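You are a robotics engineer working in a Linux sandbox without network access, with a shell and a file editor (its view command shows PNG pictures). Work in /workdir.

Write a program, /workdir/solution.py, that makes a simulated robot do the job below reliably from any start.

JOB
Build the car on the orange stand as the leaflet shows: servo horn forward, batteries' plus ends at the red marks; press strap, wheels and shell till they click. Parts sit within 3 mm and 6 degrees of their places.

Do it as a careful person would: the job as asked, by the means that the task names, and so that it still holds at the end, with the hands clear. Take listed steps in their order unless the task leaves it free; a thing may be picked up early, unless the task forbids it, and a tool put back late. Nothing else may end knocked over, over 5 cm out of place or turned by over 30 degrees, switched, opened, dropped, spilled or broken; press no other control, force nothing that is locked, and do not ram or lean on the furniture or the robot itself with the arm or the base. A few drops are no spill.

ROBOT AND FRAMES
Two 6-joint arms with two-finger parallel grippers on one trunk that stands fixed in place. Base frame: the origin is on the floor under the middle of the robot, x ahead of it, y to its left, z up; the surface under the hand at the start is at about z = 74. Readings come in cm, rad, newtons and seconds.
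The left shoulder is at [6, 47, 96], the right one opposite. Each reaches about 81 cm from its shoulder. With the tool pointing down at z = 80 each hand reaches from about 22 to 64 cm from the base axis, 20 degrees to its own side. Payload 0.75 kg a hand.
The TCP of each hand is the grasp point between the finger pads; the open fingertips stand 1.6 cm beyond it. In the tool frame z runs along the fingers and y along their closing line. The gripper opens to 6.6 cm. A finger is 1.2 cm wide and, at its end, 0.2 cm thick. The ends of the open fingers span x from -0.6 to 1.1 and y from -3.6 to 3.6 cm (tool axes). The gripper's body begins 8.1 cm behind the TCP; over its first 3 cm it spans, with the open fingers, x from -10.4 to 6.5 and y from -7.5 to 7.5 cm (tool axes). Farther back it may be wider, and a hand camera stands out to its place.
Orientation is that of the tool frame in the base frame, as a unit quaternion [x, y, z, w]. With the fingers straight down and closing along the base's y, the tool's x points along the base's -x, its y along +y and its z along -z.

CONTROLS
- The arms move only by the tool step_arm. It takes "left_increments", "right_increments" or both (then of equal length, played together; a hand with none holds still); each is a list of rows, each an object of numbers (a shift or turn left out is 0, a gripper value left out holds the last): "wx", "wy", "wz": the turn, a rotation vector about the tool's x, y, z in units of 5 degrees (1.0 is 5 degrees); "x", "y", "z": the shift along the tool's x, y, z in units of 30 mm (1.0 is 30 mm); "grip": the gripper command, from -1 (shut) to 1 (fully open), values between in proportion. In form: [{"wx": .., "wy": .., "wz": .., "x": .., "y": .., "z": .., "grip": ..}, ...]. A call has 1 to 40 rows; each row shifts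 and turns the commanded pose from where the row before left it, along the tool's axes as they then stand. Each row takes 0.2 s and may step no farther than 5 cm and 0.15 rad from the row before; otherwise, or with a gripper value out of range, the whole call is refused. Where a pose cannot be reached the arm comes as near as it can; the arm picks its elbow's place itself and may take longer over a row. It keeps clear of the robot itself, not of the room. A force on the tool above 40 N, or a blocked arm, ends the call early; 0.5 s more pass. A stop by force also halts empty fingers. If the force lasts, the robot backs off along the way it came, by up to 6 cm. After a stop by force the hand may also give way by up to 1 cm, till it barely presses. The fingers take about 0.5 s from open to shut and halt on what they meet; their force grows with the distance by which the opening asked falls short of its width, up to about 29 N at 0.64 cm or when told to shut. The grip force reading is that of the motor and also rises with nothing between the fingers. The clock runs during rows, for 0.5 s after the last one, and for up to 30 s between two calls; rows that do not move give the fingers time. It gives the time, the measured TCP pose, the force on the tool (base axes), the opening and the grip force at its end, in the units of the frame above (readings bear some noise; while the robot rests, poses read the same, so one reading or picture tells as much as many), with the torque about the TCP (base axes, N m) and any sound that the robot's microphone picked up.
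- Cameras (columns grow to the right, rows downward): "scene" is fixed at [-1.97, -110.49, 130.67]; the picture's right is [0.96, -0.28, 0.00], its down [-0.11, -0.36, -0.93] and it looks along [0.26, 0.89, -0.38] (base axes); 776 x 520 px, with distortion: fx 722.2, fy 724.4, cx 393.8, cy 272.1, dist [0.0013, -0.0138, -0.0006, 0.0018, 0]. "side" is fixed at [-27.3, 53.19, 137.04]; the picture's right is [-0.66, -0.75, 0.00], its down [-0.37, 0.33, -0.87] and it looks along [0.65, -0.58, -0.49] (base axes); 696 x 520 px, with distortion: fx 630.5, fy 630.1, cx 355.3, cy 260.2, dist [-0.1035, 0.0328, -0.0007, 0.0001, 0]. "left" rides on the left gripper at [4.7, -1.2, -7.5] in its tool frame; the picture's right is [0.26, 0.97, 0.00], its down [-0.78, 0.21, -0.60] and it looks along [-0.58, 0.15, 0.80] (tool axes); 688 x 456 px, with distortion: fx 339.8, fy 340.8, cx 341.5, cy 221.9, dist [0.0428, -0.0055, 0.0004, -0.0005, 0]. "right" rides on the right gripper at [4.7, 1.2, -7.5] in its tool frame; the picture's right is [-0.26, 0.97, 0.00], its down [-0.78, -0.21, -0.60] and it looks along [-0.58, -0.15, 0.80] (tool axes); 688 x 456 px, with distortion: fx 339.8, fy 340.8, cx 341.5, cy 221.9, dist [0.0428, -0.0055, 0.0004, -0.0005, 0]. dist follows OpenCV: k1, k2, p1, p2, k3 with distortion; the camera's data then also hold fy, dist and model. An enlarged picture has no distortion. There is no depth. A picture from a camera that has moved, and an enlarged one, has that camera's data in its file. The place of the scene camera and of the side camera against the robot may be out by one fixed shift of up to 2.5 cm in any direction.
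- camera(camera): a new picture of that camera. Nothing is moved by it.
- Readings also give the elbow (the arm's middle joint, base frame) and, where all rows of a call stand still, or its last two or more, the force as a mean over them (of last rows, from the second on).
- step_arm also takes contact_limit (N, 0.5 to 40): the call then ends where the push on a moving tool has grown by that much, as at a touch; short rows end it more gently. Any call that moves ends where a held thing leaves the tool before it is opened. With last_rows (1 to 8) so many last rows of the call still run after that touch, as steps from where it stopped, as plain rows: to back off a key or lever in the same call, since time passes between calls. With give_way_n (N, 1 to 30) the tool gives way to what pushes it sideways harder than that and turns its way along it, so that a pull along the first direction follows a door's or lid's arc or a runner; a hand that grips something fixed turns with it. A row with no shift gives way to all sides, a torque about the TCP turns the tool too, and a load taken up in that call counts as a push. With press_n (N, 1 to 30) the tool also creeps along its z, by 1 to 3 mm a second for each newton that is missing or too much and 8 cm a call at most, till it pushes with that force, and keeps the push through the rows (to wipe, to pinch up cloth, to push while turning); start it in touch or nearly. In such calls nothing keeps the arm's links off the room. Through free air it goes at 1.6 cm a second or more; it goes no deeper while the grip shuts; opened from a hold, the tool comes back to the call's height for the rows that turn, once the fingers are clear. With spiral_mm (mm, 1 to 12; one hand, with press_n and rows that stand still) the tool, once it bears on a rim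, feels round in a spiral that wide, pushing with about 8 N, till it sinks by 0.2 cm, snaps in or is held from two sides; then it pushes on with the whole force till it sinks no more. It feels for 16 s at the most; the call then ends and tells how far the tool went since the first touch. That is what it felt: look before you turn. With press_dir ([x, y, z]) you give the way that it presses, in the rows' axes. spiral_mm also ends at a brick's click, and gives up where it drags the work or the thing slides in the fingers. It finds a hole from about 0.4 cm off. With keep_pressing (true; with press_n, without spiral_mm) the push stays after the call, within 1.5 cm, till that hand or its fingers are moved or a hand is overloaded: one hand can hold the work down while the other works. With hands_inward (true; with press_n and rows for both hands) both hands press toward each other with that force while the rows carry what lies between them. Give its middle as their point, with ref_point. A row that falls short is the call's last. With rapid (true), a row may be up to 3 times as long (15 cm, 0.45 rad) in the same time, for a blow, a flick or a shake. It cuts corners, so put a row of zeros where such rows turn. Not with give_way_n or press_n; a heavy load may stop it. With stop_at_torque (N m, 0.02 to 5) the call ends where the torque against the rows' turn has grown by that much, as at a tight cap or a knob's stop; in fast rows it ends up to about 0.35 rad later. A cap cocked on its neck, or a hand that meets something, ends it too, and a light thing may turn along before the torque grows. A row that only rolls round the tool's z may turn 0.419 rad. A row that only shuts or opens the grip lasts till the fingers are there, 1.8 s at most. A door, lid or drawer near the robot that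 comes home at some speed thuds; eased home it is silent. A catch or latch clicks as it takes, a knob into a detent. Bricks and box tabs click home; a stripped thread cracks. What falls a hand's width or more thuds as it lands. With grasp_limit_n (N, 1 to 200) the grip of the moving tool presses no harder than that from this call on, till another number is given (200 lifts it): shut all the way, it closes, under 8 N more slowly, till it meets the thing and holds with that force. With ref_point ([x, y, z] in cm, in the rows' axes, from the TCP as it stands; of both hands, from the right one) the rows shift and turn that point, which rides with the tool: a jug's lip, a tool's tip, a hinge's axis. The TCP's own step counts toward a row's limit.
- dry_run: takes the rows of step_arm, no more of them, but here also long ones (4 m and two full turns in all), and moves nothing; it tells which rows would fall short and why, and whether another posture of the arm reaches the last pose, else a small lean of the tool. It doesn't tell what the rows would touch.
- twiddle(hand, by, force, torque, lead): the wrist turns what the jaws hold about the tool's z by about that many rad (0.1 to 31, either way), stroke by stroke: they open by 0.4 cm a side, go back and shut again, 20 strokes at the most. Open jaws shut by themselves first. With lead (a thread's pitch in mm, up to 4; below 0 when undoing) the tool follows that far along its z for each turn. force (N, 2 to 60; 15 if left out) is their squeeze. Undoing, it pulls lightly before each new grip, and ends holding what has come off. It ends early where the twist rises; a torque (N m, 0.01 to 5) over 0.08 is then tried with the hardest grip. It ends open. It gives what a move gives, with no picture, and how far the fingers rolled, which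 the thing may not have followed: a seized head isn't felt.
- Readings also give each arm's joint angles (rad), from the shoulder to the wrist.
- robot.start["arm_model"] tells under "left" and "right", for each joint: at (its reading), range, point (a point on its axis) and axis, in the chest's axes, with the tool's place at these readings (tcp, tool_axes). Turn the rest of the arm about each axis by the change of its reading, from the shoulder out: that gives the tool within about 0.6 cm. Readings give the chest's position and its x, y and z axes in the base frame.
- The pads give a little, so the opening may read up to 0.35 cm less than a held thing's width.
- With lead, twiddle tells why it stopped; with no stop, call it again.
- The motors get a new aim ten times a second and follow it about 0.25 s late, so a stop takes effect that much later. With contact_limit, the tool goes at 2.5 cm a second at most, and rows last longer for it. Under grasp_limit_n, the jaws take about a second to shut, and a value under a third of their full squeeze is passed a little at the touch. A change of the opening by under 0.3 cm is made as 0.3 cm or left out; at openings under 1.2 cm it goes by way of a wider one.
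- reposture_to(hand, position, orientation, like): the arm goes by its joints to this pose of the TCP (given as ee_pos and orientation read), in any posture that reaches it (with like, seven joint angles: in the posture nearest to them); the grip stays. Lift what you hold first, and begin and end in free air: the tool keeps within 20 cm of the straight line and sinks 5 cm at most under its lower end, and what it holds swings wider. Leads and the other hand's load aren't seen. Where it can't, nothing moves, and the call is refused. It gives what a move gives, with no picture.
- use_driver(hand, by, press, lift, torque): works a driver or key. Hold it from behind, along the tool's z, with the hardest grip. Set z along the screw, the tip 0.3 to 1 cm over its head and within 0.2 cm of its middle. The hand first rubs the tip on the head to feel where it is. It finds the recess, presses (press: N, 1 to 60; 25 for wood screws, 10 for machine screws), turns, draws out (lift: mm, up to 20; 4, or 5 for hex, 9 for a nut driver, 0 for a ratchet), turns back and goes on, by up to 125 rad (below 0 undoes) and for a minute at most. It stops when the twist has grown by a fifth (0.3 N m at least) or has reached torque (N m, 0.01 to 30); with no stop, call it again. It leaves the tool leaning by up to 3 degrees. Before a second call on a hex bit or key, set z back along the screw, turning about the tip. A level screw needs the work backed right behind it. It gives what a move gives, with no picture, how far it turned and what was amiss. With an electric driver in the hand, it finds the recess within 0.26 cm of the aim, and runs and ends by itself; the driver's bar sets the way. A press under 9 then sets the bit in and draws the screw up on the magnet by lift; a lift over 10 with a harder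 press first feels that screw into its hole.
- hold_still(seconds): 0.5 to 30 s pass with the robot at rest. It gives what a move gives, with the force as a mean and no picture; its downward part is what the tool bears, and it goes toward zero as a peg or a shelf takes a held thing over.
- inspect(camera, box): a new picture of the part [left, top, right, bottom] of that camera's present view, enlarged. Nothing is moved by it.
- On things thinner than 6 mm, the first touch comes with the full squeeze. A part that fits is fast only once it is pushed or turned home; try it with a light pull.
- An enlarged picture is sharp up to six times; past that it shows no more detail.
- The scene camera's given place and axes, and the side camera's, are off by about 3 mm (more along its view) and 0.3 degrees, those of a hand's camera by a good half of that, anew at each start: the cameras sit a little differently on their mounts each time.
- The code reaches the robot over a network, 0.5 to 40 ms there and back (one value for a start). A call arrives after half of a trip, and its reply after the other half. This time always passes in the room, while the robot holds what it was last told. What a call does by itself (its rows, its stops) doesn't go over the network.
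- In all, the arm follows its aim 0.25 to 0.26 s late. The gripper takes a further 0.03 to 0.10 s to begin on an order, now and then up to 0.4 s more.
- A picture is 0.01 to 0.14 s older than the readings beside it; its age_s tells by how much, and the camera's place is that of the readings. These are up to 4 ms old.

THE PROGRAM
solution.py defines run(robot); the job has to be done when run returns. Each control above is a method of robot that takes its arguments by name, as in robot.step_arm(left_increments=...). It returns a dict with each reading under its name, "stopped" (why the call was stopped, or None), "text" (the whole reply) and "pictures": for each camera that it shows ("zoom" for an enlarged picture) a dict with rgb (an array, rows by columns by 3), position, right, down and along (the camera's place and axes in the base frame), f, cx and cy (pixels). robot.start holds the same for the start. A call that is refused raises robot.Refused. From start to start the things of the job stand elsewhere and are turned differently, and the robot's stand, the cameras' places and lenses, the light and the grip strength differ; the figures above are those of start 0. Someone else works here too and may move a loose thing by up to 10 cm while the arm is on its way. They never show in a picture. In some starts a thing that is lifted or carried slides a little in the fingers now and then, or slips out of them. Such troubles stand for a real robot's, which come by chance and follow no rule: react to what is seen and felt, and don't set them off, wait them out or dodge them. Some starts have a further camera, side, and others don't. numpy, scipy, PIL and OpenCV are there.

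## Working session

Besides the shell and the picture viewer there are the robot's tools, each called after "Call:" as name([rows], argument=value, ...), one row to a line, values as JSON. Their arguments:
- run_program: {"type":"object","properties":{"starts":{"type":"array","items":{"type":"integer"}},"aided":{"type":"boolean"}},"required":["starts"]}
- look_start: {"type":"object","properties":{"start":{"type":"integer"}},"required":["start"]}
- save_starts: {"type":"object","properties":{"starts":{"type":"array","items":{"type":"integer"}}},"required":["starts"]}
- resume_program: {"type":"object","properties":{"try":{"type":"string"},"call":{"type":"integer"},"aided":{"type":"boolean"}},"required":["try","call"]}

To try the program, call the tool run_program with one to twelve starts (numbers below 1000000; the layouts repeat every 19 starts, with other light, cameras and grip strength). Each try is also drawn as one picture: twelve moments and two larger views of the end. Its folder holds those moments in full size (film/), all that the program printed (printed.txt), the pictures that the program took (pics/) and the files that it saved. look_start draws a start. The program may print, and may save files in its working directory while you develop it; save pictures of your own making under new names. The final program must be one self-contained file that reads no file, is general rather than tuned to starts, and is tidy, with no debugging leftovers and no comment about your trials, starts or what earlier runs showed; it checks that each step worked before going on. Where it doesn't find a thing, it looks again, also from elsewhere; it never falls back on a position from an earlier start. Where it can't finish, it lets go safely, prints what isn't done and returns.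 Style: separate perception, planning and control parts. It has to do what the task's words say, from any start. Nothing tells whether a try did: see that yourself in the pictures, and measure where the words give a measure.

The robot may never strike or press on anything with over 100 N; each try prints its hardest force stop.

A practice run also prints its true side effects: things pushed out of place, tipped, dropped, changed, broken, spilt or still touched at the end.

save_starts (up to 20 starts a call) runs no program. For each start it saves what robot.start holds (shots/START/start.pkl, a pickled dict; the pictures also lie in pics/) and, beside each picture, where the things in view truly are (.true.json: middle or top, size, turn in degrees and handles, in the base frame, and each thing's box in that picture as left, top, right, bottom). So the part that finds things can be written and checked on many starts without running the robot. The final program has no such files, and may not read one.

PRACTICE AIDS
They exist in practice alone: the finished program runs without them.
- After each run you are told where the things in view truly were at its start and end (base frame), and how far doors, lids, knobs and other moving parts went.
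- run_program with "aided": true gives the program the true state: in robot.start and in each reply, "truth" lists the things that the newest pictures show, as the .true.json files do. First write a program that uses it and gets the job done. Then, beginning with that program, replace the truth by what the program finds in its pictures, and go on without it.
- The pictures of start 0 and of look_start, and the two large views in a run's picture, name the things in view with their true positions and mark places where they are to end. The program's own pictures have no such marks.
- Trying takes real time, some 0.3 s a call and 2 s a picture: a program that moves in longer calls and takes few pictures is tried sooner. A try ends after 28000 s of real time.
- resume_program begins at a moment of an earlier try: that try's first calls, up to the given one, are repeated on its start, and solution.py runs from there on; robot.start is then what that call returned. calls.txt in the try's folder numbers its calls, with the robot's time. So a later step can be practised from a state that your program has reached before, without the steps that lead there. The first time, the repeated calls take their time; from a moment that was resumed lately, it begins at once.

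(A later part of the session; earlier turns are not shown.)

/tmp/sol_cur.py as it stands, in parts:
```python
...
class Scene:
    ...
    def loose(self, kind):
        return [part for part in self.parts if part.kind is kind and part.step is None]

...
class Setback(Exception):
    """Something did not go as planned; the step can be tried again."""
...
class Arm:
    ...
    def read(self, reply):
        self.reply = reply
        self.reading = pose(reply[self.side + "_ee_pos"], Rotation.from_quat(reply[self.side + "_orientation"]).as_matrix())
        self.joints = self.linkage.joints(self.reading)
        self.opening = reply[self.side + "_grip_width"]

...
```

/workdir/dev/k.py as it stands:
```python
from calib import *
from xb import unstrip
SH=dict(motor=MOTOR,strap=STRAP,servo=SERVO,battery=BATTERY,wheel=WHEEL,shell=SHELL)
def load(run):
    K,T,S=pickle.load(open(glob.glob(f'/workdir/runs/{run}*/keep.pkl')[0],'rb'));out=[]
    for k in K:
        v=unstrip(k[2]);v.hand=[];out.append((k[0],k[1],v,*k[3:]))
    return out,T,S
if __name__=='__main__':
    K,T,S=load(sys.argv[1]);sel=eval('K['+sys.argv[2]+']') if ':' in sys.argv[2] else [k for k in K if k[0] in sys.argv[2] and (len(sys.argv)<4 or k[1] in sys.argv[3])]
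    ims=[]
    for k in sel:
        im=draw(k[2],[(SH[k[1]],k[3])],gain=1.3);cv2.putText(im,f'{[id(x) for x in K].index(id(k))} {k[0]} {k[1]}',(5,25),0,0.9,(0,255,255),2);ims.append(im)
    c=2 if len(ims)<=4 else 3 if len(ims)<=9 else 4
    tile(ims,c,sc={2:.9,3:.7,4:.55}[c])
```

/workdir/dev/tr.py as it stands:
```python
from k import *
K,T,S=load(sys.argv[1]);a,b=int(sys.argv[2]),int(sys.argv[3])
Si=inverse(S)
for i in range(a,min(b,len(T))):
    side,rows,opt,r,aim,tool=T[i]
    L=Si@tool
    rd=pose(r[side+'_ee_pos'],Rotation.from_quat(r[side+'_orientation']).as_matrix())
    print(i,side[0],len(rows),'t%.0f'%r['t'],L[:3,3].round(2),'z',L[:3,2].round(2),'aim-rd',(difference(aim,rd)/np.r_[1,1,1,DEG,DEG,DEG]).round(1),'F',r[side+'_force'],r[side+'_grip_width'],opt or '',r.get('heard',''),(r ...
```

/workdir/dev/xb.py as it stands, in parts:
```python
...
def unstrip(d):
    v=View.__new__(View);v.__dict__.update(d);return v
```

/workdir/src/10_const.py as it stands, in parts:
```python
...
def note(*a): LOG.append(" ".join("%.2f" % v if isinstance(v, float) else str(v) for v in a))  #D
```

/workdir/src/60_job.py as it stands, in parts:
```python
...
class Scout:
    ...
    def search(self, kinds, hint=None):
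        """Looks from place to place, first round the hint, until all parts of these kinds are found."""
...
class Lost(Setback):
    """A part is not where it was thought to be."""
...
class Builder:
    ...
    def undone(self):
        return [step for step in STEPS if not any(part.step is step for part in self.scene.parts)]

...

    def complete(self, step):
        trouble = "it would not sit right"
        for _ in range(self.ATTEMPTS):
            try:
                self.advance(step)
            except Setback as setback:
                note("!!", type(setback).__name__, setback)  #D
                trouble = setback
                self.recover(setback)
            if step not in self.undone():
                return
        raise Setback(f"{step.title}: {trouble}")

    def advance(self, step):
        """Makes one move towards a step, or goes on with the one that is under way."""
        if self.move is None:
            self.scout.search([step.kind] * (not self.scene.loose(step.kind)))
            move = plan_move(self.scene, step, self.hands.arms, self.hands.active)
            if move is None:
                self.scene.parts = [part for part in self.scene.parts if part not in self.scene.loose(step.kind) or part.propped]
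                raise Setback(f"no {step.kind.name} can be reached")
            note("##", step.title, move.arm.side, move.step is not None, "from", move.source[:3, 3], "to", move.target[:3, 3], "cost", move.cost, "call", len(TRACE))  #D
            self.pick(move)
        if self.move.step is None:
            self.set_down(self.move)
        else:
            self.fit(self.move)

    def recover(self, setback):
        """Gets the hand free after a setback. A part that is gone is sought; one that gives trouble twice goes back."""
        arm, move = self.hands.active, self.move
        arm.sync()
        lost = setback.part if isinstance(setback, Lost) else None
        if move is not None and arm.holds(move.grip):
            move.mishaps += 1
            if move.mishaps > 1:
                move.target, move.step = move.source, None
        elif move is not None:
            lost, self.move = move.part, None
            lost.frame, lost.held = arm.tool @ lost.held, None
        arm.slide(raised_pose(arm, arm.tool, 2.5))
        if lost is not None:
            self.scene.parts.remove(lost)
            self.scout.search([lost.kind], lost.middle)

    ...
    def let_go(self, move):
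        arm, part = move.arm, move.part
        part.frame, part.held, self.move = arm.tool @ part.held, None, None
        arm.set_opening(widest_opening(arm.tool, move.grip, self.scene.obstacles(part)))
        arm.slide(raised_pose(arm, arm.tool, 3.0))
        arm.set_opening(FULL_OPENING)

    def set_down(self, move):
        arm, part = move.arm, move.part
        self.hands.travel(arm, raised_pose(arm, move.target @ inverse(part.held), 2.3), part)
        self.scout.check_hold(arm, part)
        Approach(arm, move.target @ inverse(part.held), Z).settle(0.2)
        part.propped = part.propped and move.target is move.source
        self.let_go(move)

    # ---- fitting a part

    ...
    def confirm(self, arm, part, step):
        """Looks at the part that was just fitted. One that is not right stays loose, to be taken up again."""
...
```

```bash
                return self.confirm(arm, part, step)
        move.mishaps += 1
        raise Setback(f"the {kind.name} does not go in")

    def insert(self, move, approach):
        """Pecks at the seat until the part is in its mouth, and takes it home. False if it would not go."""
        arm, kind, entry = move.arm, move.part.kind, approach.back
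        heel = move.target[:3, :3] @ kind.heel
        sideways = np.array([self.scene.stand[:3, 0], np.cross(entry, self.scene.stand[:3, 0])])
        approach.rehearse(kind.lead + 0.1)
        for feeler in self.FEELERS:
            approach.rehearse(kind.lead + 0.1)
            approach.stroke(kind.lead + 1.2, kind.mouth / 2, feeler @ sideways - 0.1 * heel)
            note("    peck", approach.error, approach.misses[-2:])  #D
            arm.push(-4 * entry)
            note("    push", approach.error, arm.reply[arm.side + "_force"], arm.heard)  #D
            if approach.error @ entry > kind.mouth:
                continue
            if heel.any():
                arm.push(3 * heel - entry)
                note("    heel", approach.error)  #D
            if not kind.clicks or self.press_home(approach):
                arm.hold()
                return True
        approach.stroke(kind.lead + 1.2, kind.lead + 0.5)
        return False

    def press_home(self, approach):
        """Pushes harder and harder until the part clicks. If none is heard, a light pull tells whether it is fast."""
        arm, entry = approach.arm, approach.back
        try:
            for force in self.PUSHES:
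                if not arm.clicked:
                    arm.push(-force * entry)
                    note("    press", force, approach.error, arm.reply[arm.side + "_force"], arm.heard)  #D
        except Interrupted as stop:
            note("    stop", stop)  #D
            arm.sync()
        if arm.clicked:
            return True
        arm.hold()
        deepest = approach.error @ entry
        arm.stroke(shifted(arm.tool, 0.7 * entry))
        note("    pull", approach.error)  #D
        return approach.error @ entry < min(deepest, 0.15) + 0.15

    def confirm(self, arm, part, step):
        """Looks at the part that was just fitted. One that is not right stays loose, to be taken up again."""
        seated = self.scout.check_seat(arm, part, step, arm.look()[0])
        if seated is None:
            wide = self.hands.look_at(arm, part.middle)
            seated = None if wide is None else self.scout.check_seat(arm, part, step, wide)
        if seated or step.kind.clicks:
            part.step, part.frame = step, self.scene.stand @ step.seat
        elif seated is None:
            raise Lost(part)
        part.propped = True

    def review(self):
        """Before the shell covers them, checks once more the parts that merely lie in their seats."""
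        arm = self.hands.active
        wide = self.hands.look_at(arm, self.scene.stand[:3, 3])
        for part in self.scene.parts if wide is not None else ():
            if part.kind in (SERVOS, BATTERIES) and self.scout.check_seat(arm, part, part.step, wide) is False:
                part.step = None

    def withdraw(self):
        """Puts back whatever is in the hand, and gets the hands clear."""
        arm, move = self.hands.active, self.move
        if move is not None:
            move.target = move.source
            self.set_down(move)
        if arm is not None:
            self.hands.park()


def run(robot):
    builder = Builder(robot)
    for task in (builder.build, builder.withdraw):
        try:
            task()
        except (Setback, robot.Refused) as trouble:
            print("Stopped:", trouble)
    undone = [step.title for step in builder.undone()]
    print("Not done: " + ", ".join(undone) if undone else "The car is built.")
    return builder  #D
EOF
python - <<'EOF'
p='/workdir/src/28_scene.py';s=open(p).read()
s=s.replace('''    def on_chassis(self''','''    def has_racks(self, kind):
        shape, count = (WHEEL_RACK, 2) if kind is WHEELS else (BATTERY_RACK, 1)
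        return sum(known is shape for known, _ in self.racks) == count

    def on_chassis(self''')
s=s.replace('''        for shape, areas, count, least in ((BATTERY_RACK, (40, 130), 1, 0.25), (WHEEL_RACK, (12, 60), 2, 0.7)):''','''        for kind, shape, areas, least in ((BATTERIES, BATTERY_RACK, (40, 130), 0.25), (WHEELS, WHEEL_RACK, (12, 60), 0.7)):''')
s=s.replace("if sum(known is shape for known, _ in self.racks) == count:\n                    break","if self.has_racks(kind):\n                    break")
open(p,'w').write(s)
p='/workdir/src/50_arm.py';s=open(p).read()
s=s.replace('''    def rows_to(self''','''    @property
    def clicked(self):
        return "snap" in self.heard or "click" in self.heard

    def rows_to(self''')
open(p,'w').write(s)
p='/workdir/src/60_job.py';s=open(p).read()
s=s.replace('''        approach.rehearse(kind.lead + 0.1)
        for feeler''','''        arm.heard = ""
        approach.rehearse(kind.lead + 0.1)
        for feeler''')
s=s.replace("return np.linalg.norm(error[:3]) < 0.2 and np.linalg.norm(error[3:]) < 3.8 * DEG","return bool(np.linalg.norm(error[:3]) < 0.2 and np.linalg.norm(error[3:]) < 3.8 * DEG)")
open(p,'w').write(s)
EOF
cat > dev/x1.py <<'EOF'
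from xb import *
import traceback,ld,zlib
def dump(scene):
    def pack(v):
        d={**v.__dict__,'maps':{},'hand':[f for s,f in v.hand]};d['rgb']=cv2.imencode('.jpg',d['rgb'],[1,96])[1];return d
    pickle.dump(([(k[0],k[1],pack(k[2]),*k[3:]) for k in KEEP],TRACE,scene.stand,scene.bare),open('keep.pkl','wb'))
    open('log.txt','w').write('\n'.join(LOG)+'\n')
def run(robot):
    t=time.time();box=[]
    init=ld.Builder.__init__
    def wrapped(self,r): init(self,r);box.append(self)
    ld.Builder.__init__=wrapped
    try: ld.run(robot)
    except Exception: note(traceback.format_exc());print(traceback.format_exc()[-300:])
    dump(box[0].scene)
    print('time',round(time.time()-t),'sim',box[0].hands.active.reply['t'],'moves',sum(l.startswith('##') for l in LOG),'setbacks',[l[3:50] for l in LOG if l.startswith('!!')][:6])
EOF
cat dev/xb.py; cat solution.py; cd dev; python -c "import ld; print('ok')"
```

```text
from ld import *
import time
def down(x,y,z,yaw=0,lean=0): return pose((x,y,z),about_z(yaw*DEG)@about_y(math.pi-lean*DEG))
def move(A,T,step=0.08):
    goal=A.calibration.joints(T)
    q0=A.joints;n=int(np.ceil(np.abs(goal-q0).max()/step))
    aim,m=A.follow([q0+(goal-q0)*(i+1)/n for i in range(n)])
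    A.friction.learn(A.joints,aim,m);A.hold()
def viewpose(A,target,R,dist,v=150,u=344):
    M=A.calibration.mount
    return pose(np.array(target)-R@(M[:3,3]+M[:3,:3]@unit([(u-341.5)/340,(v-222)/340,1])*dist),R)
def strip(v):
    v.maps={};return v.__dict__
def unstrip(d):
    v=View.__new__(View);v.__dict__.update(d);return v
import sys; sys.path.insert(0,'/workdir/dev')
from x1 import run
ok
```

```bash
cd /workdir; python - <<'EOF'
p='/workdir/src/60_job.py';s=open(p).read()
a=s.index('    def complete(self');b=s.index('    def advance(self')
s=s[:a]+'''    def complete(self, step):
        setback = None
        for _ in range(self.ATTEMPTS):
            try:
                if setback is not None:
                    self.recover(setback)
                    setback = None
                if step not in self.undone():
                    return
                self.advance(step)
            except Setback as trouble:
                note("!!", type(trouble).__name__, trouble)  #D
                setback = trouble
        raise Setback(f"{step.title}: {setback or 'it does not sit right'}")

'''+s[b:]
s=s.replace('''            self.scout.search([step.kind] * (not self.scene.loose(step.kind)))
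''','''            if not self.scene.loose(step.kind):
                self.scout.search([step.kind])
''')
s=s.replace('''                self.let_go(move)
                return self.confirm(arm, part, step)
''','''                part.propped, part.step = True, step if kind.clicks else None
                self.let_go(move)
                return self.confirm(arm, part, step)
''')
s=s.replace('''        elif seated is None:
            raise Lost(part)
        part.propped = True
''','''        elif seated is None:
            raise Lost(part)
''')
s=s.replace('''        if lost is not None:
            self.scene.parts.remove(lost)
''','''        if lost in self.scene.parts:
            self.scene.parts.remove(lost)
''')
open(p,'w').write(s)
p='/workdir/dev/k.py';s=open(p).read()
s=s.replace("K,T,S=pickle.load(open(glob.glob(f'/workdir/runs/{run}*/keep.pkl')[0],'rb'));out=[]","K,T,S,*B=pickle.load(open(glob.glob(f'/workdir/runs/{run}/keep.pkl')[0],'rb'));out=[];load.bare=B")
s=s.replace("v=unstrip(k[2]);v.hand=[]","v=unstrip(k[2]);v.fingers=v.hand;v.hand=[];v.rgb=cv2.imdecode(v.rgb,1) if v.rgb.ndim<3 else v.rgb")
open(p,'w').write(s)
EOF
cd dev; python -c "import ld, k; print('ok')"
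```

```text
ok
```

Call:
run_program(starts=[1,4,17], aided=true)

```text
start 1: the program ran to its end; ended at 1056 s after 430 calls; force stops 0; side effects: none; picture: runs/023_start1/film.png
truly, at the start (base frame, cm): club motor middle [48.4, 16.8, 74.8], turned -90.0 degrees; steering servo middle [49.4, -0.9, 74.9], turned -79.0 degrees; race battery middle [58.5, -29.6, 74.9], turned 90.0 degrees; race battery middle [58.5, -33.8, 74.9], turned 90.0 degrees; race battery middle [58.5, -38.0, 74.9], turned 90.0 degrees; race battery middle [58.5, -42.2, 74.9], turned 90.0 degrees; motor strap middle [62.2, 11.6, 74.6], turned 51.0 degrees; race wheel middle [44.5, -29.7, 75.6], turned 0.0 degrees; race wheel middle [44.5, -34.3, 75.6], turned 0.0 degrees; race wheel middle [44.5, 4.3, 75.6], turned 180.0 degrees; race wheel middle [44.5, -0.3, 75.6], turned 180.0 degrees; blue body shell middle [53.3, 26.9, 75.9], turned -73.0 degrees; model car leaflet middle [70.7, -19.7, 88.3], turned -88.0 degrees
truly, at the end (base frame, cm): club motor middle [57.2, -15.0, 80.0], turned 180.0 degrees; steering servo middle [49.0, -15.0, 80.2], turned 90.0 degrees; race battery middle [52.8, -17.1, 79.8], turned -90.0 degrees; race battery middle [52.7, -14.4, 79.8], turned -90.0 degrees; race battery middle [52.7, -15.7, 79.8], turned 90.0 degrees; race battery middle [52.4, -12.9, 80.2], turned 91.0 degrees; motor strap middle [56.8, -15.0, 80.4], turned 90.0 degrees; race wheel middle [44.5, -29.7, 75.6], turned 0.0 degrees; race wheel middle [44.5, -34.3, 75.6], turned 0.0 degrees; race wheel middle [44.5, 4.3, 75.6], turned 180.0 degrees; race wheel middle [44.5, -0.3, 75.6], turned 180.0 degrees; blue body shell middle [53.3, 26.9, 75.9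], turned -73.0 degrees
Stopped: battery in bay 4: no battery can be reached
Not done: battery in bay 4, front left wheel, rear left wheel, front right wheel, rear right wheel, body shell
time 707 sim 1055.9 moves 11 setbacks ['Setback no battery can be reached', 'Setback no battery can be reached', 'Setback no battery can be reached', 'Setback no battery can be reached', 'Setback no battery can be reached', 'Setback no battery can be reached']

start 4: the program ran to its end; ended at 1422 s after 648 calls; force stops 2, the hardest at 40 N; side effects: none; picture: runs/023_start4/film.png
truly, at the start (base frame, cm): club motor middle [27.8, 23.4, 74.8], turned -47.0 degrees; steering servo middle [39.9, 9.2, 74.9], turned -14.0 degrees; race battery middle [43.5, -19.6, 74.9], turned 90.0 degrees; race battery middle [43.5, -23.8, 74.9], turned 90.0 degrees; race battery middle [43.5, -28.0, 74.9], turned 90.0 degrees; race battery middle [43.5, -32.2, 74.9], turned 90.0 degrees; motor strap middle [26.9, -1.1, 74.6], turned -51.0 degrees; race wheel middle [29.5, -19.7, 75.6], turned 0.0 degrees; race wheel middle [29.5, -24.3, 75.6], turned 0.0 degrees; race wheel middle [29.5, 14.3, 75.6], turned -180.0 degrees; race wheel middle [29.5, 9.7, 75.6], turned -180.0 degrees; blue body shell middle [46.4, 27.0, 75.9], turned 107.0 degrees; model car leaflet middle [55.8, -5.7, 88.3], turned -91.0 degrees
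truly, at the end (base frame, cm): club motor middle [42.2, -5.0, 80.0], turned -179.0 degrees; steering servo middle [34.0, -5.0, 80.2], turned 90.0 degrees; race battery middle [37.8, -7.1, 79.8], turned -89.0 degrees; race battery middle [37.7, -4.3, 79.8], turned -90.0 degrees; race battery middle [37.8, -3.0, 79.8], turned 90.0 degrees; race battery middle [37.8, -5.7, 79.8], turned 90.0 degrees; motor strap middle [41.8, -5.0, 80.4], turned -89.0 degrees; race wheel middle [34.1, -8.0, 80.0], turned 0.0 degrees; race wheel middle [43.5, -8.0, 80.0], turned 0.0 degrees; race wheel middle [43.5, -2.0, 80.0], turned -180.0 degrees; race wheel middle [34.1, -2.0, 80.0], turned -180.0 degrees; blue body shell middle [46.4, 27.0, 75.9], turned 107.0 degrees; white paint pot middle [53.8, -52.8, 76.2], turned -87.0 degrees; green paint pot middle [53.0, -58.0, 76.2], turned -85.0 degrees; junior prize cup middle [46.5, -72.5, 78.9], turned -81.0 degrees; red paint pot middle [58.5, -50.5, 76.2], turned -110.0 degrees
Stopped: battery in bay 2: no battery can be reached
Not done: battery in bay 2, body shell
time 990 sim 1422.2 moves 14 setbacks ['Setback the motor does not go in', 'Setback no battery can be reached', 'Setback no battery can be reached', 'Setback no battery can be reached', 'Setback no battery can be reached', 'Setback no battery can be reached']

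start 17: the program ran to its end; ended at 653 s after 383 calls; force stops 0; side effects: kit cell is still touched; picture: runs/023_start17/film.png
truly, at the start (base frame, cm): club motor middle [24.2, 6.7, 74.8], turned -21.0 degrees; steering servo middle [41.4, 18.4, 74.9], turned 35.0 degrees; race battery middle [43.5, -14.6, 74.9], turned 90.0 degrees; race battery middle [43.5, -18.8, 74.9], turned 90.0 degrees; race battery middle [43.5, -23.0, 74.9], turned 90.0 degrees; race battery middle [43.5, -27.2, 74.9], turned 90.0 degrees; motor strap middle [32.5, 10.1, 74.6], turned 79.0 degrees; race wheel middle [29.5, -14.7, 75.6], turned 0.0 degrees; race wheel middle [29.5, -19.3, 75.6], turned 0.0 degrees; race wheel middle [29.5, 19.3, 75.6], turned -180.0 degrees; race wheel middle [29.5, 14.7, 75.6], turned -180.0 degrees; blue body shell middle [34.9, 35.1, 75.9], turned -122.0 degrees; model car leaflet middle [55.5, -2.4, 88.3], turned -88.0 degrees
truly, at the end (base frame, cm): club motor middle [42.2, 0.0, 80.0], turned 180.0 degrees; steering servo middle [34.0, 0.0, 80.2], turned 90.0 degrees; race battery middle [48.6, -24.5, 74.5], turned 3.0 degrees; race battery middle [37.7, -0.7, 79.8], turned 90.0 degrees; race battery middle [32.9, -6.2, 105.1], turned -117.0 degrees; race battery middle [37.8, 0.7, 79.8], turned -90.0 degrees; motor strap middle [41.8, 0.0, 80.4], turned -90.0 degrees; race wheel middle [29.5, -14.7, 75.6], turned 0.0 degrees; race wheel middle [29.5, -19.3, 75.6], turned 0.0 degrees; race wheel middle [29.5, 19.3, 75.6], turned -180.0 degrees; race wheel middle [29.5, 14.7, 75.6], turned -180.0 degrees; blue body shell middle [34.9, 35.1, 75.9], turned -122.0 degrees; model car leaflet middle [55.5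, -2.4, 88.3], turned -88.0 degrees
Stopped: battery in bay 4: there is no clear way for the hand
Stopped: there is no clear way for the hand
Not done: battery in bay 4, front left wheel, rear left wheel, front right wheel, rear right wheel, body shell
time 289 sim 652.6 moves 8 setbacks ['Setback the battery is not to be seen in the ha', 'Setback the hand cannot reach', 'Setback the hand cannot reach', 'Setback there is no clear way for the hand', 'Setback there is no clear way for the hand', 'Setback there is no clear way for the hand']
```

```bash
cd /workdir; sed -n '/## battery in bay 1/,$p' runs/023_start17/log.txt | cut -c1-200 | grep -v settle | head -70; tail -5 runs/023_start17/calls.txt | cut -c1-300
```

```text
## battery in bay 1 right True from [ 42.07 -13.64  74.92] to [36.22 -1.04 80.05] cost 0.72 call 104
   see battery [ 42.09 -13.68  74.92] yaw 0 up 1.00  0.92 0.68 1.00
  grasp 0.88 1.04 from 2.84 33.20
  hold [0.06 0.01 0.02] [-0.01  1.68  0.08] 0.88 0.39 0.32
  stand [ 0.02 -0.04 -0.  ] -0.06 0.89
  room 0.12
    peck [-0.14 -0.07  0.17] [array([ 0.07,  0.02, -0.07])]
    push [-0.15 -0.1  -0.07] [4.6, 6.8, 6.2] 
    heel [-0.02 -0.12  0.04]
  stand [ 0.   -0.02 -0.03] 0.05 0.87
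  seated [-0.01  0.03 -0.06] [-0.32 -1.55 -0.01] 0.91 0.76 0.94
## battery in bay 3 right True from [ 42.07 -26.2   74.92] to [36.23  1.68 80.03] cost 0.56 call 129
   see battery [ 42.08 -26.2   74.92] yaw 0 up 1.00  0.86 0.77 1.00
  grasp 0.88 1.04 from 2.84 33.10
  hold [ 0.01 -0.01 -0.04] [-0.04 -3.65  0.09] 0.89 0.53 0.34
  stand [-0.02  0.    0.02] 0.04 0.88
  room 0.10
    peck [-0.02  0.18  0.46] [array([0.12, 0.22, 0.49]), array([0.09, 0.11, 0.15])]
    push [-0.1  -0.01 -0.07] [-8.2, -13.1, 5.3] 
    heel [ 0.01 -0.05  0.01]
  stand [0.   0.02 0.  ] 0.01 0.90
  seated [-0.   -0.02  0.01] [0.2  1.11 0.27] 0.95 0.68 1.00
## battery in bay 2 right True from [ 42.07 -17.84  74.92] to [36.23  0.32 80.04] cost 0.94 call 157
   see battery [ 42.08 -17.86  74.92] yaw 0 up 1.00  0.94 0.69 1.00
  grasp 0.88 1.04 from 2.84 33.40
  hold [ 0.02  0.   -0.06] [-0.03  0.33 -0.03] 0.80 0.12 0.31
  stand [-0.01 -0.01 -0.01] 0.03 0.88
  room 0.06
    peck [0.21 0.12 0.39] [array([0.13, 0.12, 0.18]), array([ 0.02,  0.04, -0.01])]
    push [0.21 0.12 0.36] [-0.8, -0.5, 8.4] 
    peck [ 0.08 -0.02  0.08] [array([ 0.02,  0.04, -0.01]), array([-0.01,  0.04,  0.23])]
    push [ 0.08 -0.01 -0.03] [9.2, 12.5, 12.0] 
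    heel [ 0.02 -0.03 -0.03]
  stand [-0.01  0.01 -0.01] 0.05 0.89
  seated [ 0.   -0.05 -0.05] [0.02 1.08 0.35] 0.92 0.62 0.92
## battery in bay 4 right True from [ 42.08 -22.01  74.92] to [36.22  3.06 80.03] cost 1.40 call 185
   see battery [ 42.09 -22.04  74.92] yaw 0 up 1.00  0.98 0.77 1.00
  grasp 0.86 1.04 from 2.84 32.80
  hold [ 0.49 -0.02 -0.02] [  0.05 -12.91  -1.01] 0.83 -0.37 0.17
  stand [ 0.02 -0.01  0.01] -0.05 0.88
  room 0.18
    peck [0.11 0.24 0.69] [array([0.02, 0.06, 0.02]), array([-0.01,  0.02,  0.13])]
    push [0.   0.38 0.56] [-1.7, -3.2, 7.2] 
    peck [0.27 0.31 0.6 ] [array([-0.01,  0.02,  0.13]), array([ 0.43,  0.23, -0.02])]
    push [0.01 0.44 0.27] [0.9, 2.0, 6.9] 
    peck [0.37 0.23 0.69] [array([ 0.43,  0.23, -0.02]), array([ 0.2 , -0.04,  0.18])]
    push [0.26 0.28 0.65] [-5.4, -10.6, 9.8] 
    peck [0.13 0.23 0.61] [array([ 0.2 , -0.04,  0.18]), array([0.13, 0.03, 0.17])]
    push [0.08 0.29 0.58] [-5.5, -9.9, 9.2] 
    peck [0.2  0.37 0.54] [array([0.13, 0.03, 0.17]), array([-0.01,  0.17, -0.02])]
    push [0.02 0.48 0.29] [-5.6, -7.8, 5.9] 
    peck [0.21 0.09 0.66] [array([-0.01,  0.17, -0.02]), array([0.11, 0.03, 0.26])]
    push [0.21 0.09 0.65] [-5.7, -12.0, 8.8] 
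  hold [0.5  0.01 0.37] [ -0.02 -15.77   0.07] 0.45 0.01 0.29
!! Setback the battery is not to be seen in the hand
 search ['battery'] [36.18  3.16] right True
 search ['battery'] [32.18 10.16] right True
   see battery [30.65 18.28 74.92] yaw 31 up 1.00  0.39 1.00 0.81
 search ['battery'] [32.18 -3.84] right True
   see battery [34.4   5.38 74.52] yaw 4 up 1.00  0.43 0.79 0.80
 search ['battery'] [43.18  3.16] right True
 search ['battery'] [33.19 15.  ] left True
 search ['battery'] [41.19 31.  ] left True
 search ['battery'] [ 33.18 -15.  ] right True
   see battery [ 41.   -22.09  74.92] yaw 5 up 1.00  0.83 0.57 1.00
## battery in bay 4 right True from [ 41.   -22.09  74.92] to [36.22  3.06 80.04] cost 1.38 call 254
   see battery [ 40.98 -22.08  74.92] yaw 5 up 1.00  0.81 0.56 1.00
  grasp 0.88 1.04 from 2.84 32.50
  hold [-0.47  0.03  0.38] [  0.03 -20.25   1.2 ] 0.64 0.75 0.20
  stand [ 0.03  0.03 -0.01] 0.00 0.83
379 646.7 s step_arm
380 647.5 s reposture_to
381 649.6 s step_arm
382 650.5 s reposture_to
383 652.6 s step_arm
```

View /workdir/runs/023_start17/film.png

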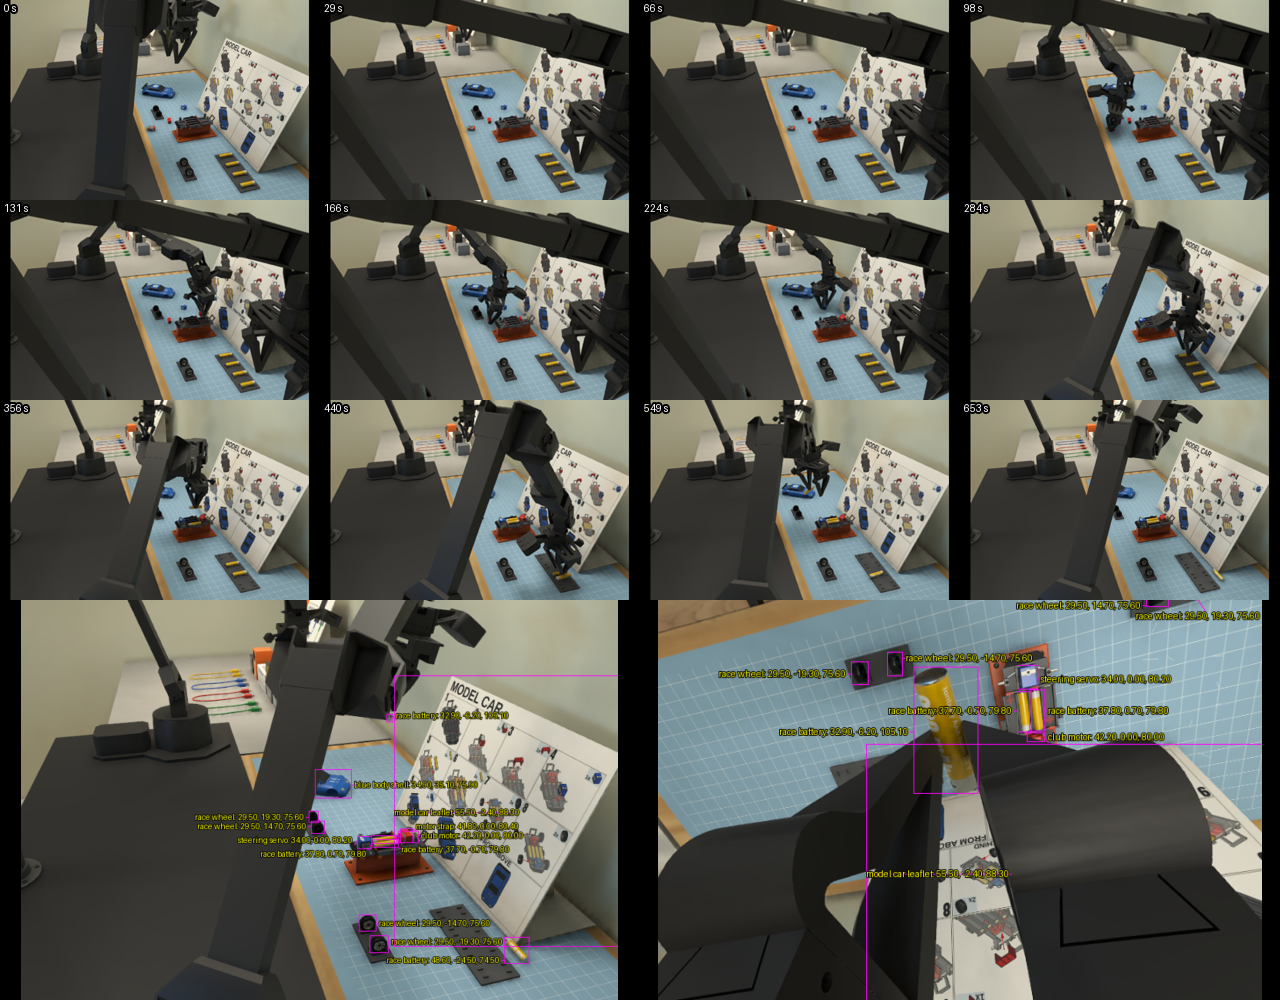

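```bash
cd /workdir/dev; python k.py 023_start17 hold,seat battery; python - <<'EOF'
from k import *
K,T,S=load('023_start17')
for i,t in enumerate(T):
    if t[3]['stopped'] or t[3].get('heard'): print(i,t[3]['t'],t[3]['stopped'],t[3].get('heard'))
print([ (i,t[3]['right_grip_width']) for i,t in enumerate(T) if i>185 and t[3]['right_grip_width']!=T[i-1][3]['right_grip_width']][:40])
EOF
```

```text
70 199.3 None snap
249 568.6 None thud
[(186, 2.81), (190, 2.83), (191, 2.81), (198, 2.83), (199, 2.81), (204, 0.86), (205, 0.0), (244, 6.6), (255, 2.81), (265, 0.88)]
```

View /workdir/dev/s.png

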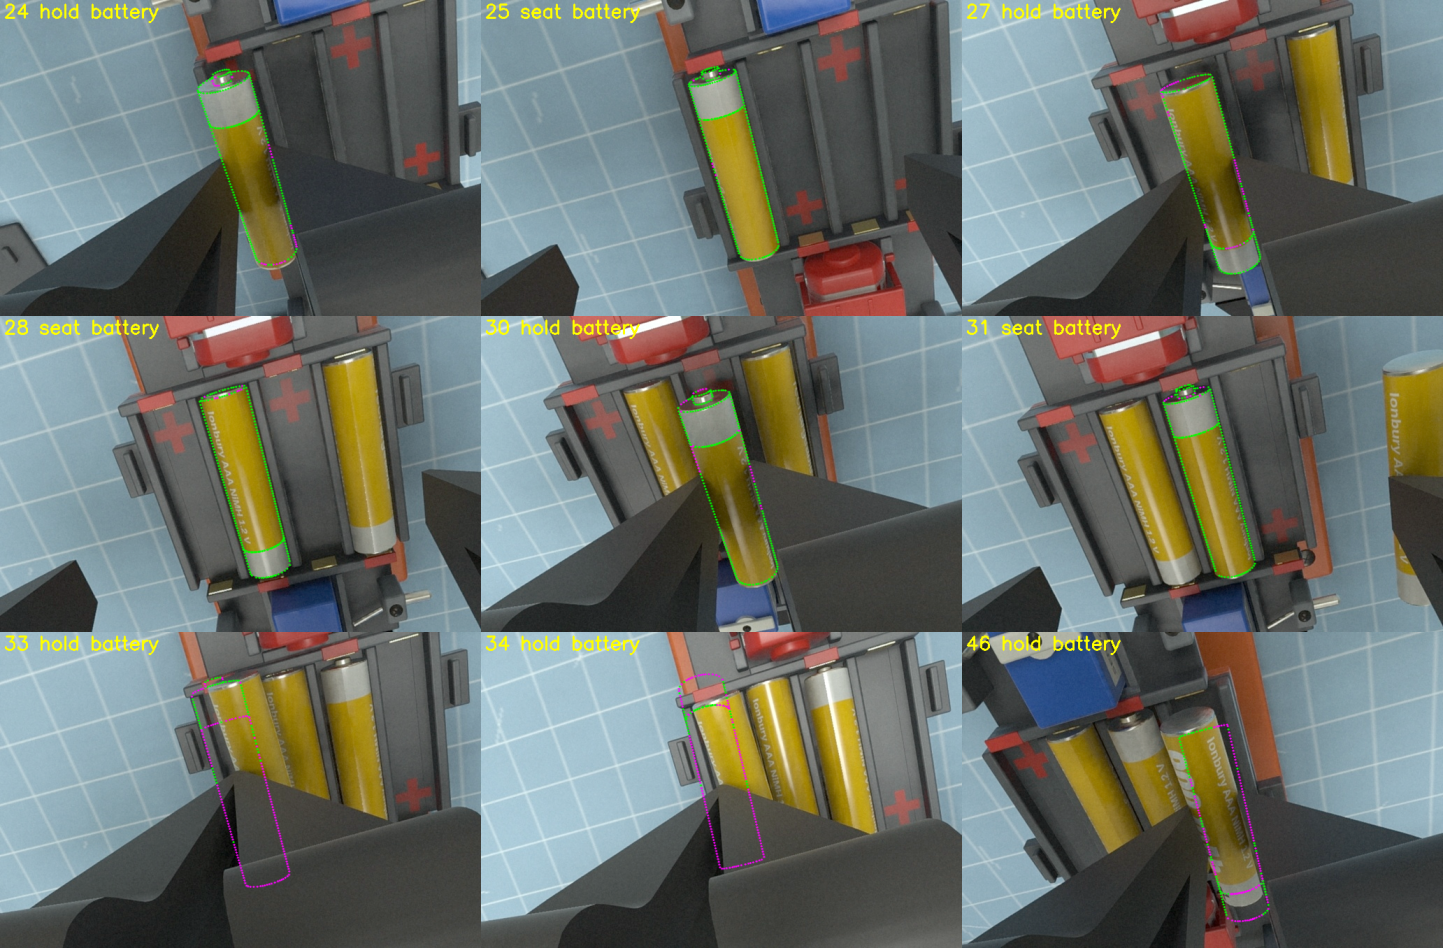

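```bash
cd /workdir/dev; python tr.py 023_start17 168 186 | cut -c1-190; python - <<'EOF'
from k import *
import json
K,T,S=load('023_start17')
L=open('/workdir/runs/023_start17/calls.txt').read().splitlines()
print([l for l in L if 'camera' in l and 380<float(l.split()[1])<470])
print(sorted(glob.glob('/workdir/runs/023_start17/pics/*png'))[55:75])
EOF
```

```text
168 r 4 t403 [-1.09 -0.77  2.28] z [-0.01 -0.01 -1.  ] aim-rd [ 0.5  0.5  2.2  2.  -1.4 -0.2] F [-4.8, -8.5, -3.3] 0.88   
169 r 6 t405 [-1.1  -0.83  1.33] z [-0.01 -0.01 -1.  ] aim-rd [ 0.2  0.2  0.4  0.9 -0.7  0. ] F [-5.3, -7.3, 2.9] 0.88   
170 r 5 t406 [-0.93 -0.74  2.67] z [-0.01 -0.   -1.  ] aim-rd [ 0.5  0.8  3.4  3.1 -2.2 -0.2] F [-0.2, 1.4, -8.1] 0.88   
171 r 7 t408 [-0.9  -0.67  1.65] z [-0.01 -0.   -1.  ] aim-rd [ 0.   0.2  0.2  0.4 -0.3  0.1] F [0.3, 0.9, 4.1] 0.88   
172 r 6 t410 [-0.72 -0.57  2.85] z [-0.01  0.   -1.  ] aim-rd [ 0.4  0.6  3.2  3.  -2.  -0.2] F [5.2, 9.1, -6.1] 0.88   
173 r 10 t412 [-0.76 -0.59  0.96] z [-0.  0. -1.] aim-rd [-0.   0.1  0.   0.1 -0.   0.1] F [2.9, 3.2, 7.7] 0.88   
174 r 4 t414 [-0.76 -0.59  0.92] z [-0.  0. -1.] aim-rd [-0.1 -0.1 -0.3 -0.3  0.2 -0. ] F [-0.8, -0.5, 8.4] 0.88   
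175 r 6 t415 [-0.76 -0.58  2.83] z [-0.  0. -1.] aim-rd [ 0.3  0.7  3.2  2.8 -1.9  0.1] F [1.5, 0.7, -7.3] 0.88   
176 r 8 t417 [-0.9  -0.69  1.35] z [-0.01 -0.01 -1.  ] aim-rd [-0.   0.2  0.5  0.5 -0.5  0.1] F [-5.6, -11.4, 2.0] 0.88   
177 r 5 t419 [-0.77 -0.51  2.88] z [-0.01  0.01 -1.  ] aim-rd [ 0.5  0.5  3.2  2.7 -1.9 -0.1] F [5.2, 10.1, -6.5] 0.88   
178 r 10 t421 [-0.89 -0.73  0.64] z [-0.01 -0.01 -1.  ] aim-rd [ 0.2  0.1  0.4  0.7 -0.4 -0.1] F [-3.9, -4.0, 4.5] 0.88   
179 r 4 t423 [-0.88 -0.72  0.53] z [-0.01 -0.   -1.  ] aim-rd [-0.1 -0.1 -0.2 -0.4  0.3 -0. ] F [9.2, 12.5, 12.0] 0.88   
180 r 5 t424 [-0.95 -0.73  0.53] z [-0.02 -0.   -1.  ] aim-rd [-0.4  0.6  1.2  1.2 -0.2  0.3] F [8.7, 8.5, 1.1] 0.88   
181 r 1 t425 [-0.94 -0.73  0.52] z [-0.02 -0.   -1.  ] aim-rd [ 0.3  0.5  1.8  1.6 -1.1 -0. ] F [11.4, 17.1, 1.7] 0.88   
182 r 1 t426 [-0.89 -0.78  0.64] z [-0.01 -0.   -1.  ] aim-rd [ 0.3  0.5  1.7  1.6 -1.  -0. ] F [9.6, 14.7, 3.5] 1.33   
183 r 10 t429 [-0.96 -0.8   3.72] z [-0.02 -0.   -1.  ] aim-rd [ 0.3  0.4  1.7  1.7 -1.3  0. ] F [5.0, 6.6, -0.9] 1.3   
184 r 1 t430 [-0.97 -0.79  3.72] z [-0.02  0.   -1.  ] aim-rd [ 0.3  0.4  1.7  1.6 -1.3 -0.1] F [0.1, 1.8, -0.9] 6.6   
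185 r 17 t434 [  4.48 -23.08  -1.01] z [ 0.13  0.   -0.99] aim-rd [ 0.4  0.4  1.1  0.7 -1.3  0.1] F [0.7, 0.2, -1.9] 6.6   
['223 383.8 s camera', '235 401.4 s camera', '254 429.7 s camera', '257 434.3 s camera']
['/workdir/runs/023_start17/pics/220_right.png', '/workdir/runs/023_start17/pics/221_zoom.png', '/workdir/runs/023_start17/pics/239_right.png', '/workdir/runs/023_start17/pics/240_zoom.png', '/workdir/runs/023_start17/pics/254_right.png', '/workdir/runs/023_start17/pics/255_zoom.png', '/workdir/runs/023_start17/pics/257_right.png', '/workdir/runs/023_start17/pics/258_zoom.png', '/workdir/runs/023_start17/pics/270_right.png', '/workdir/runs/023_start17/pics/271_zoom.png', '/workdir/runs/023_start17/pics/290_right.png', '/workdir/runs/023_start17/pics/291_zoom.png', '/workdir/runs/023_start17/pics/293_right.png', '/workdir/runs/023_start17/pics/294_zoom.png', '/workdir/runs/023_start17/pics/319_right.png', '/workdir/runs/023_start17/pics/320_zoom.png', '/workdir/runs/023_start17/pics/358_right.png', '/workdir/runs/023_start17/pics/359_zoom.png', '/workdir/runs/023_start17/pics/365_right.png', '/workdir/runs/023_start17/pics/367_right.png']
```

```bash
cd /workdir/dev; python - <<'EOF'
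import cv2,numpy as np
P='/workdir/runs/023_start17/pics/'
ims=[cv2.convertScaleAbs(cv2.imread(P+f),alpha=1.5) for f in ('254_right.png','257_right.png','270_right.png','365_right.png')]
cv2.imwrite('s.png',np.vstack([np.hstack(ims[:2]),np.hstack(ims[2:])]))
EOF
```

```text
(no output)
```

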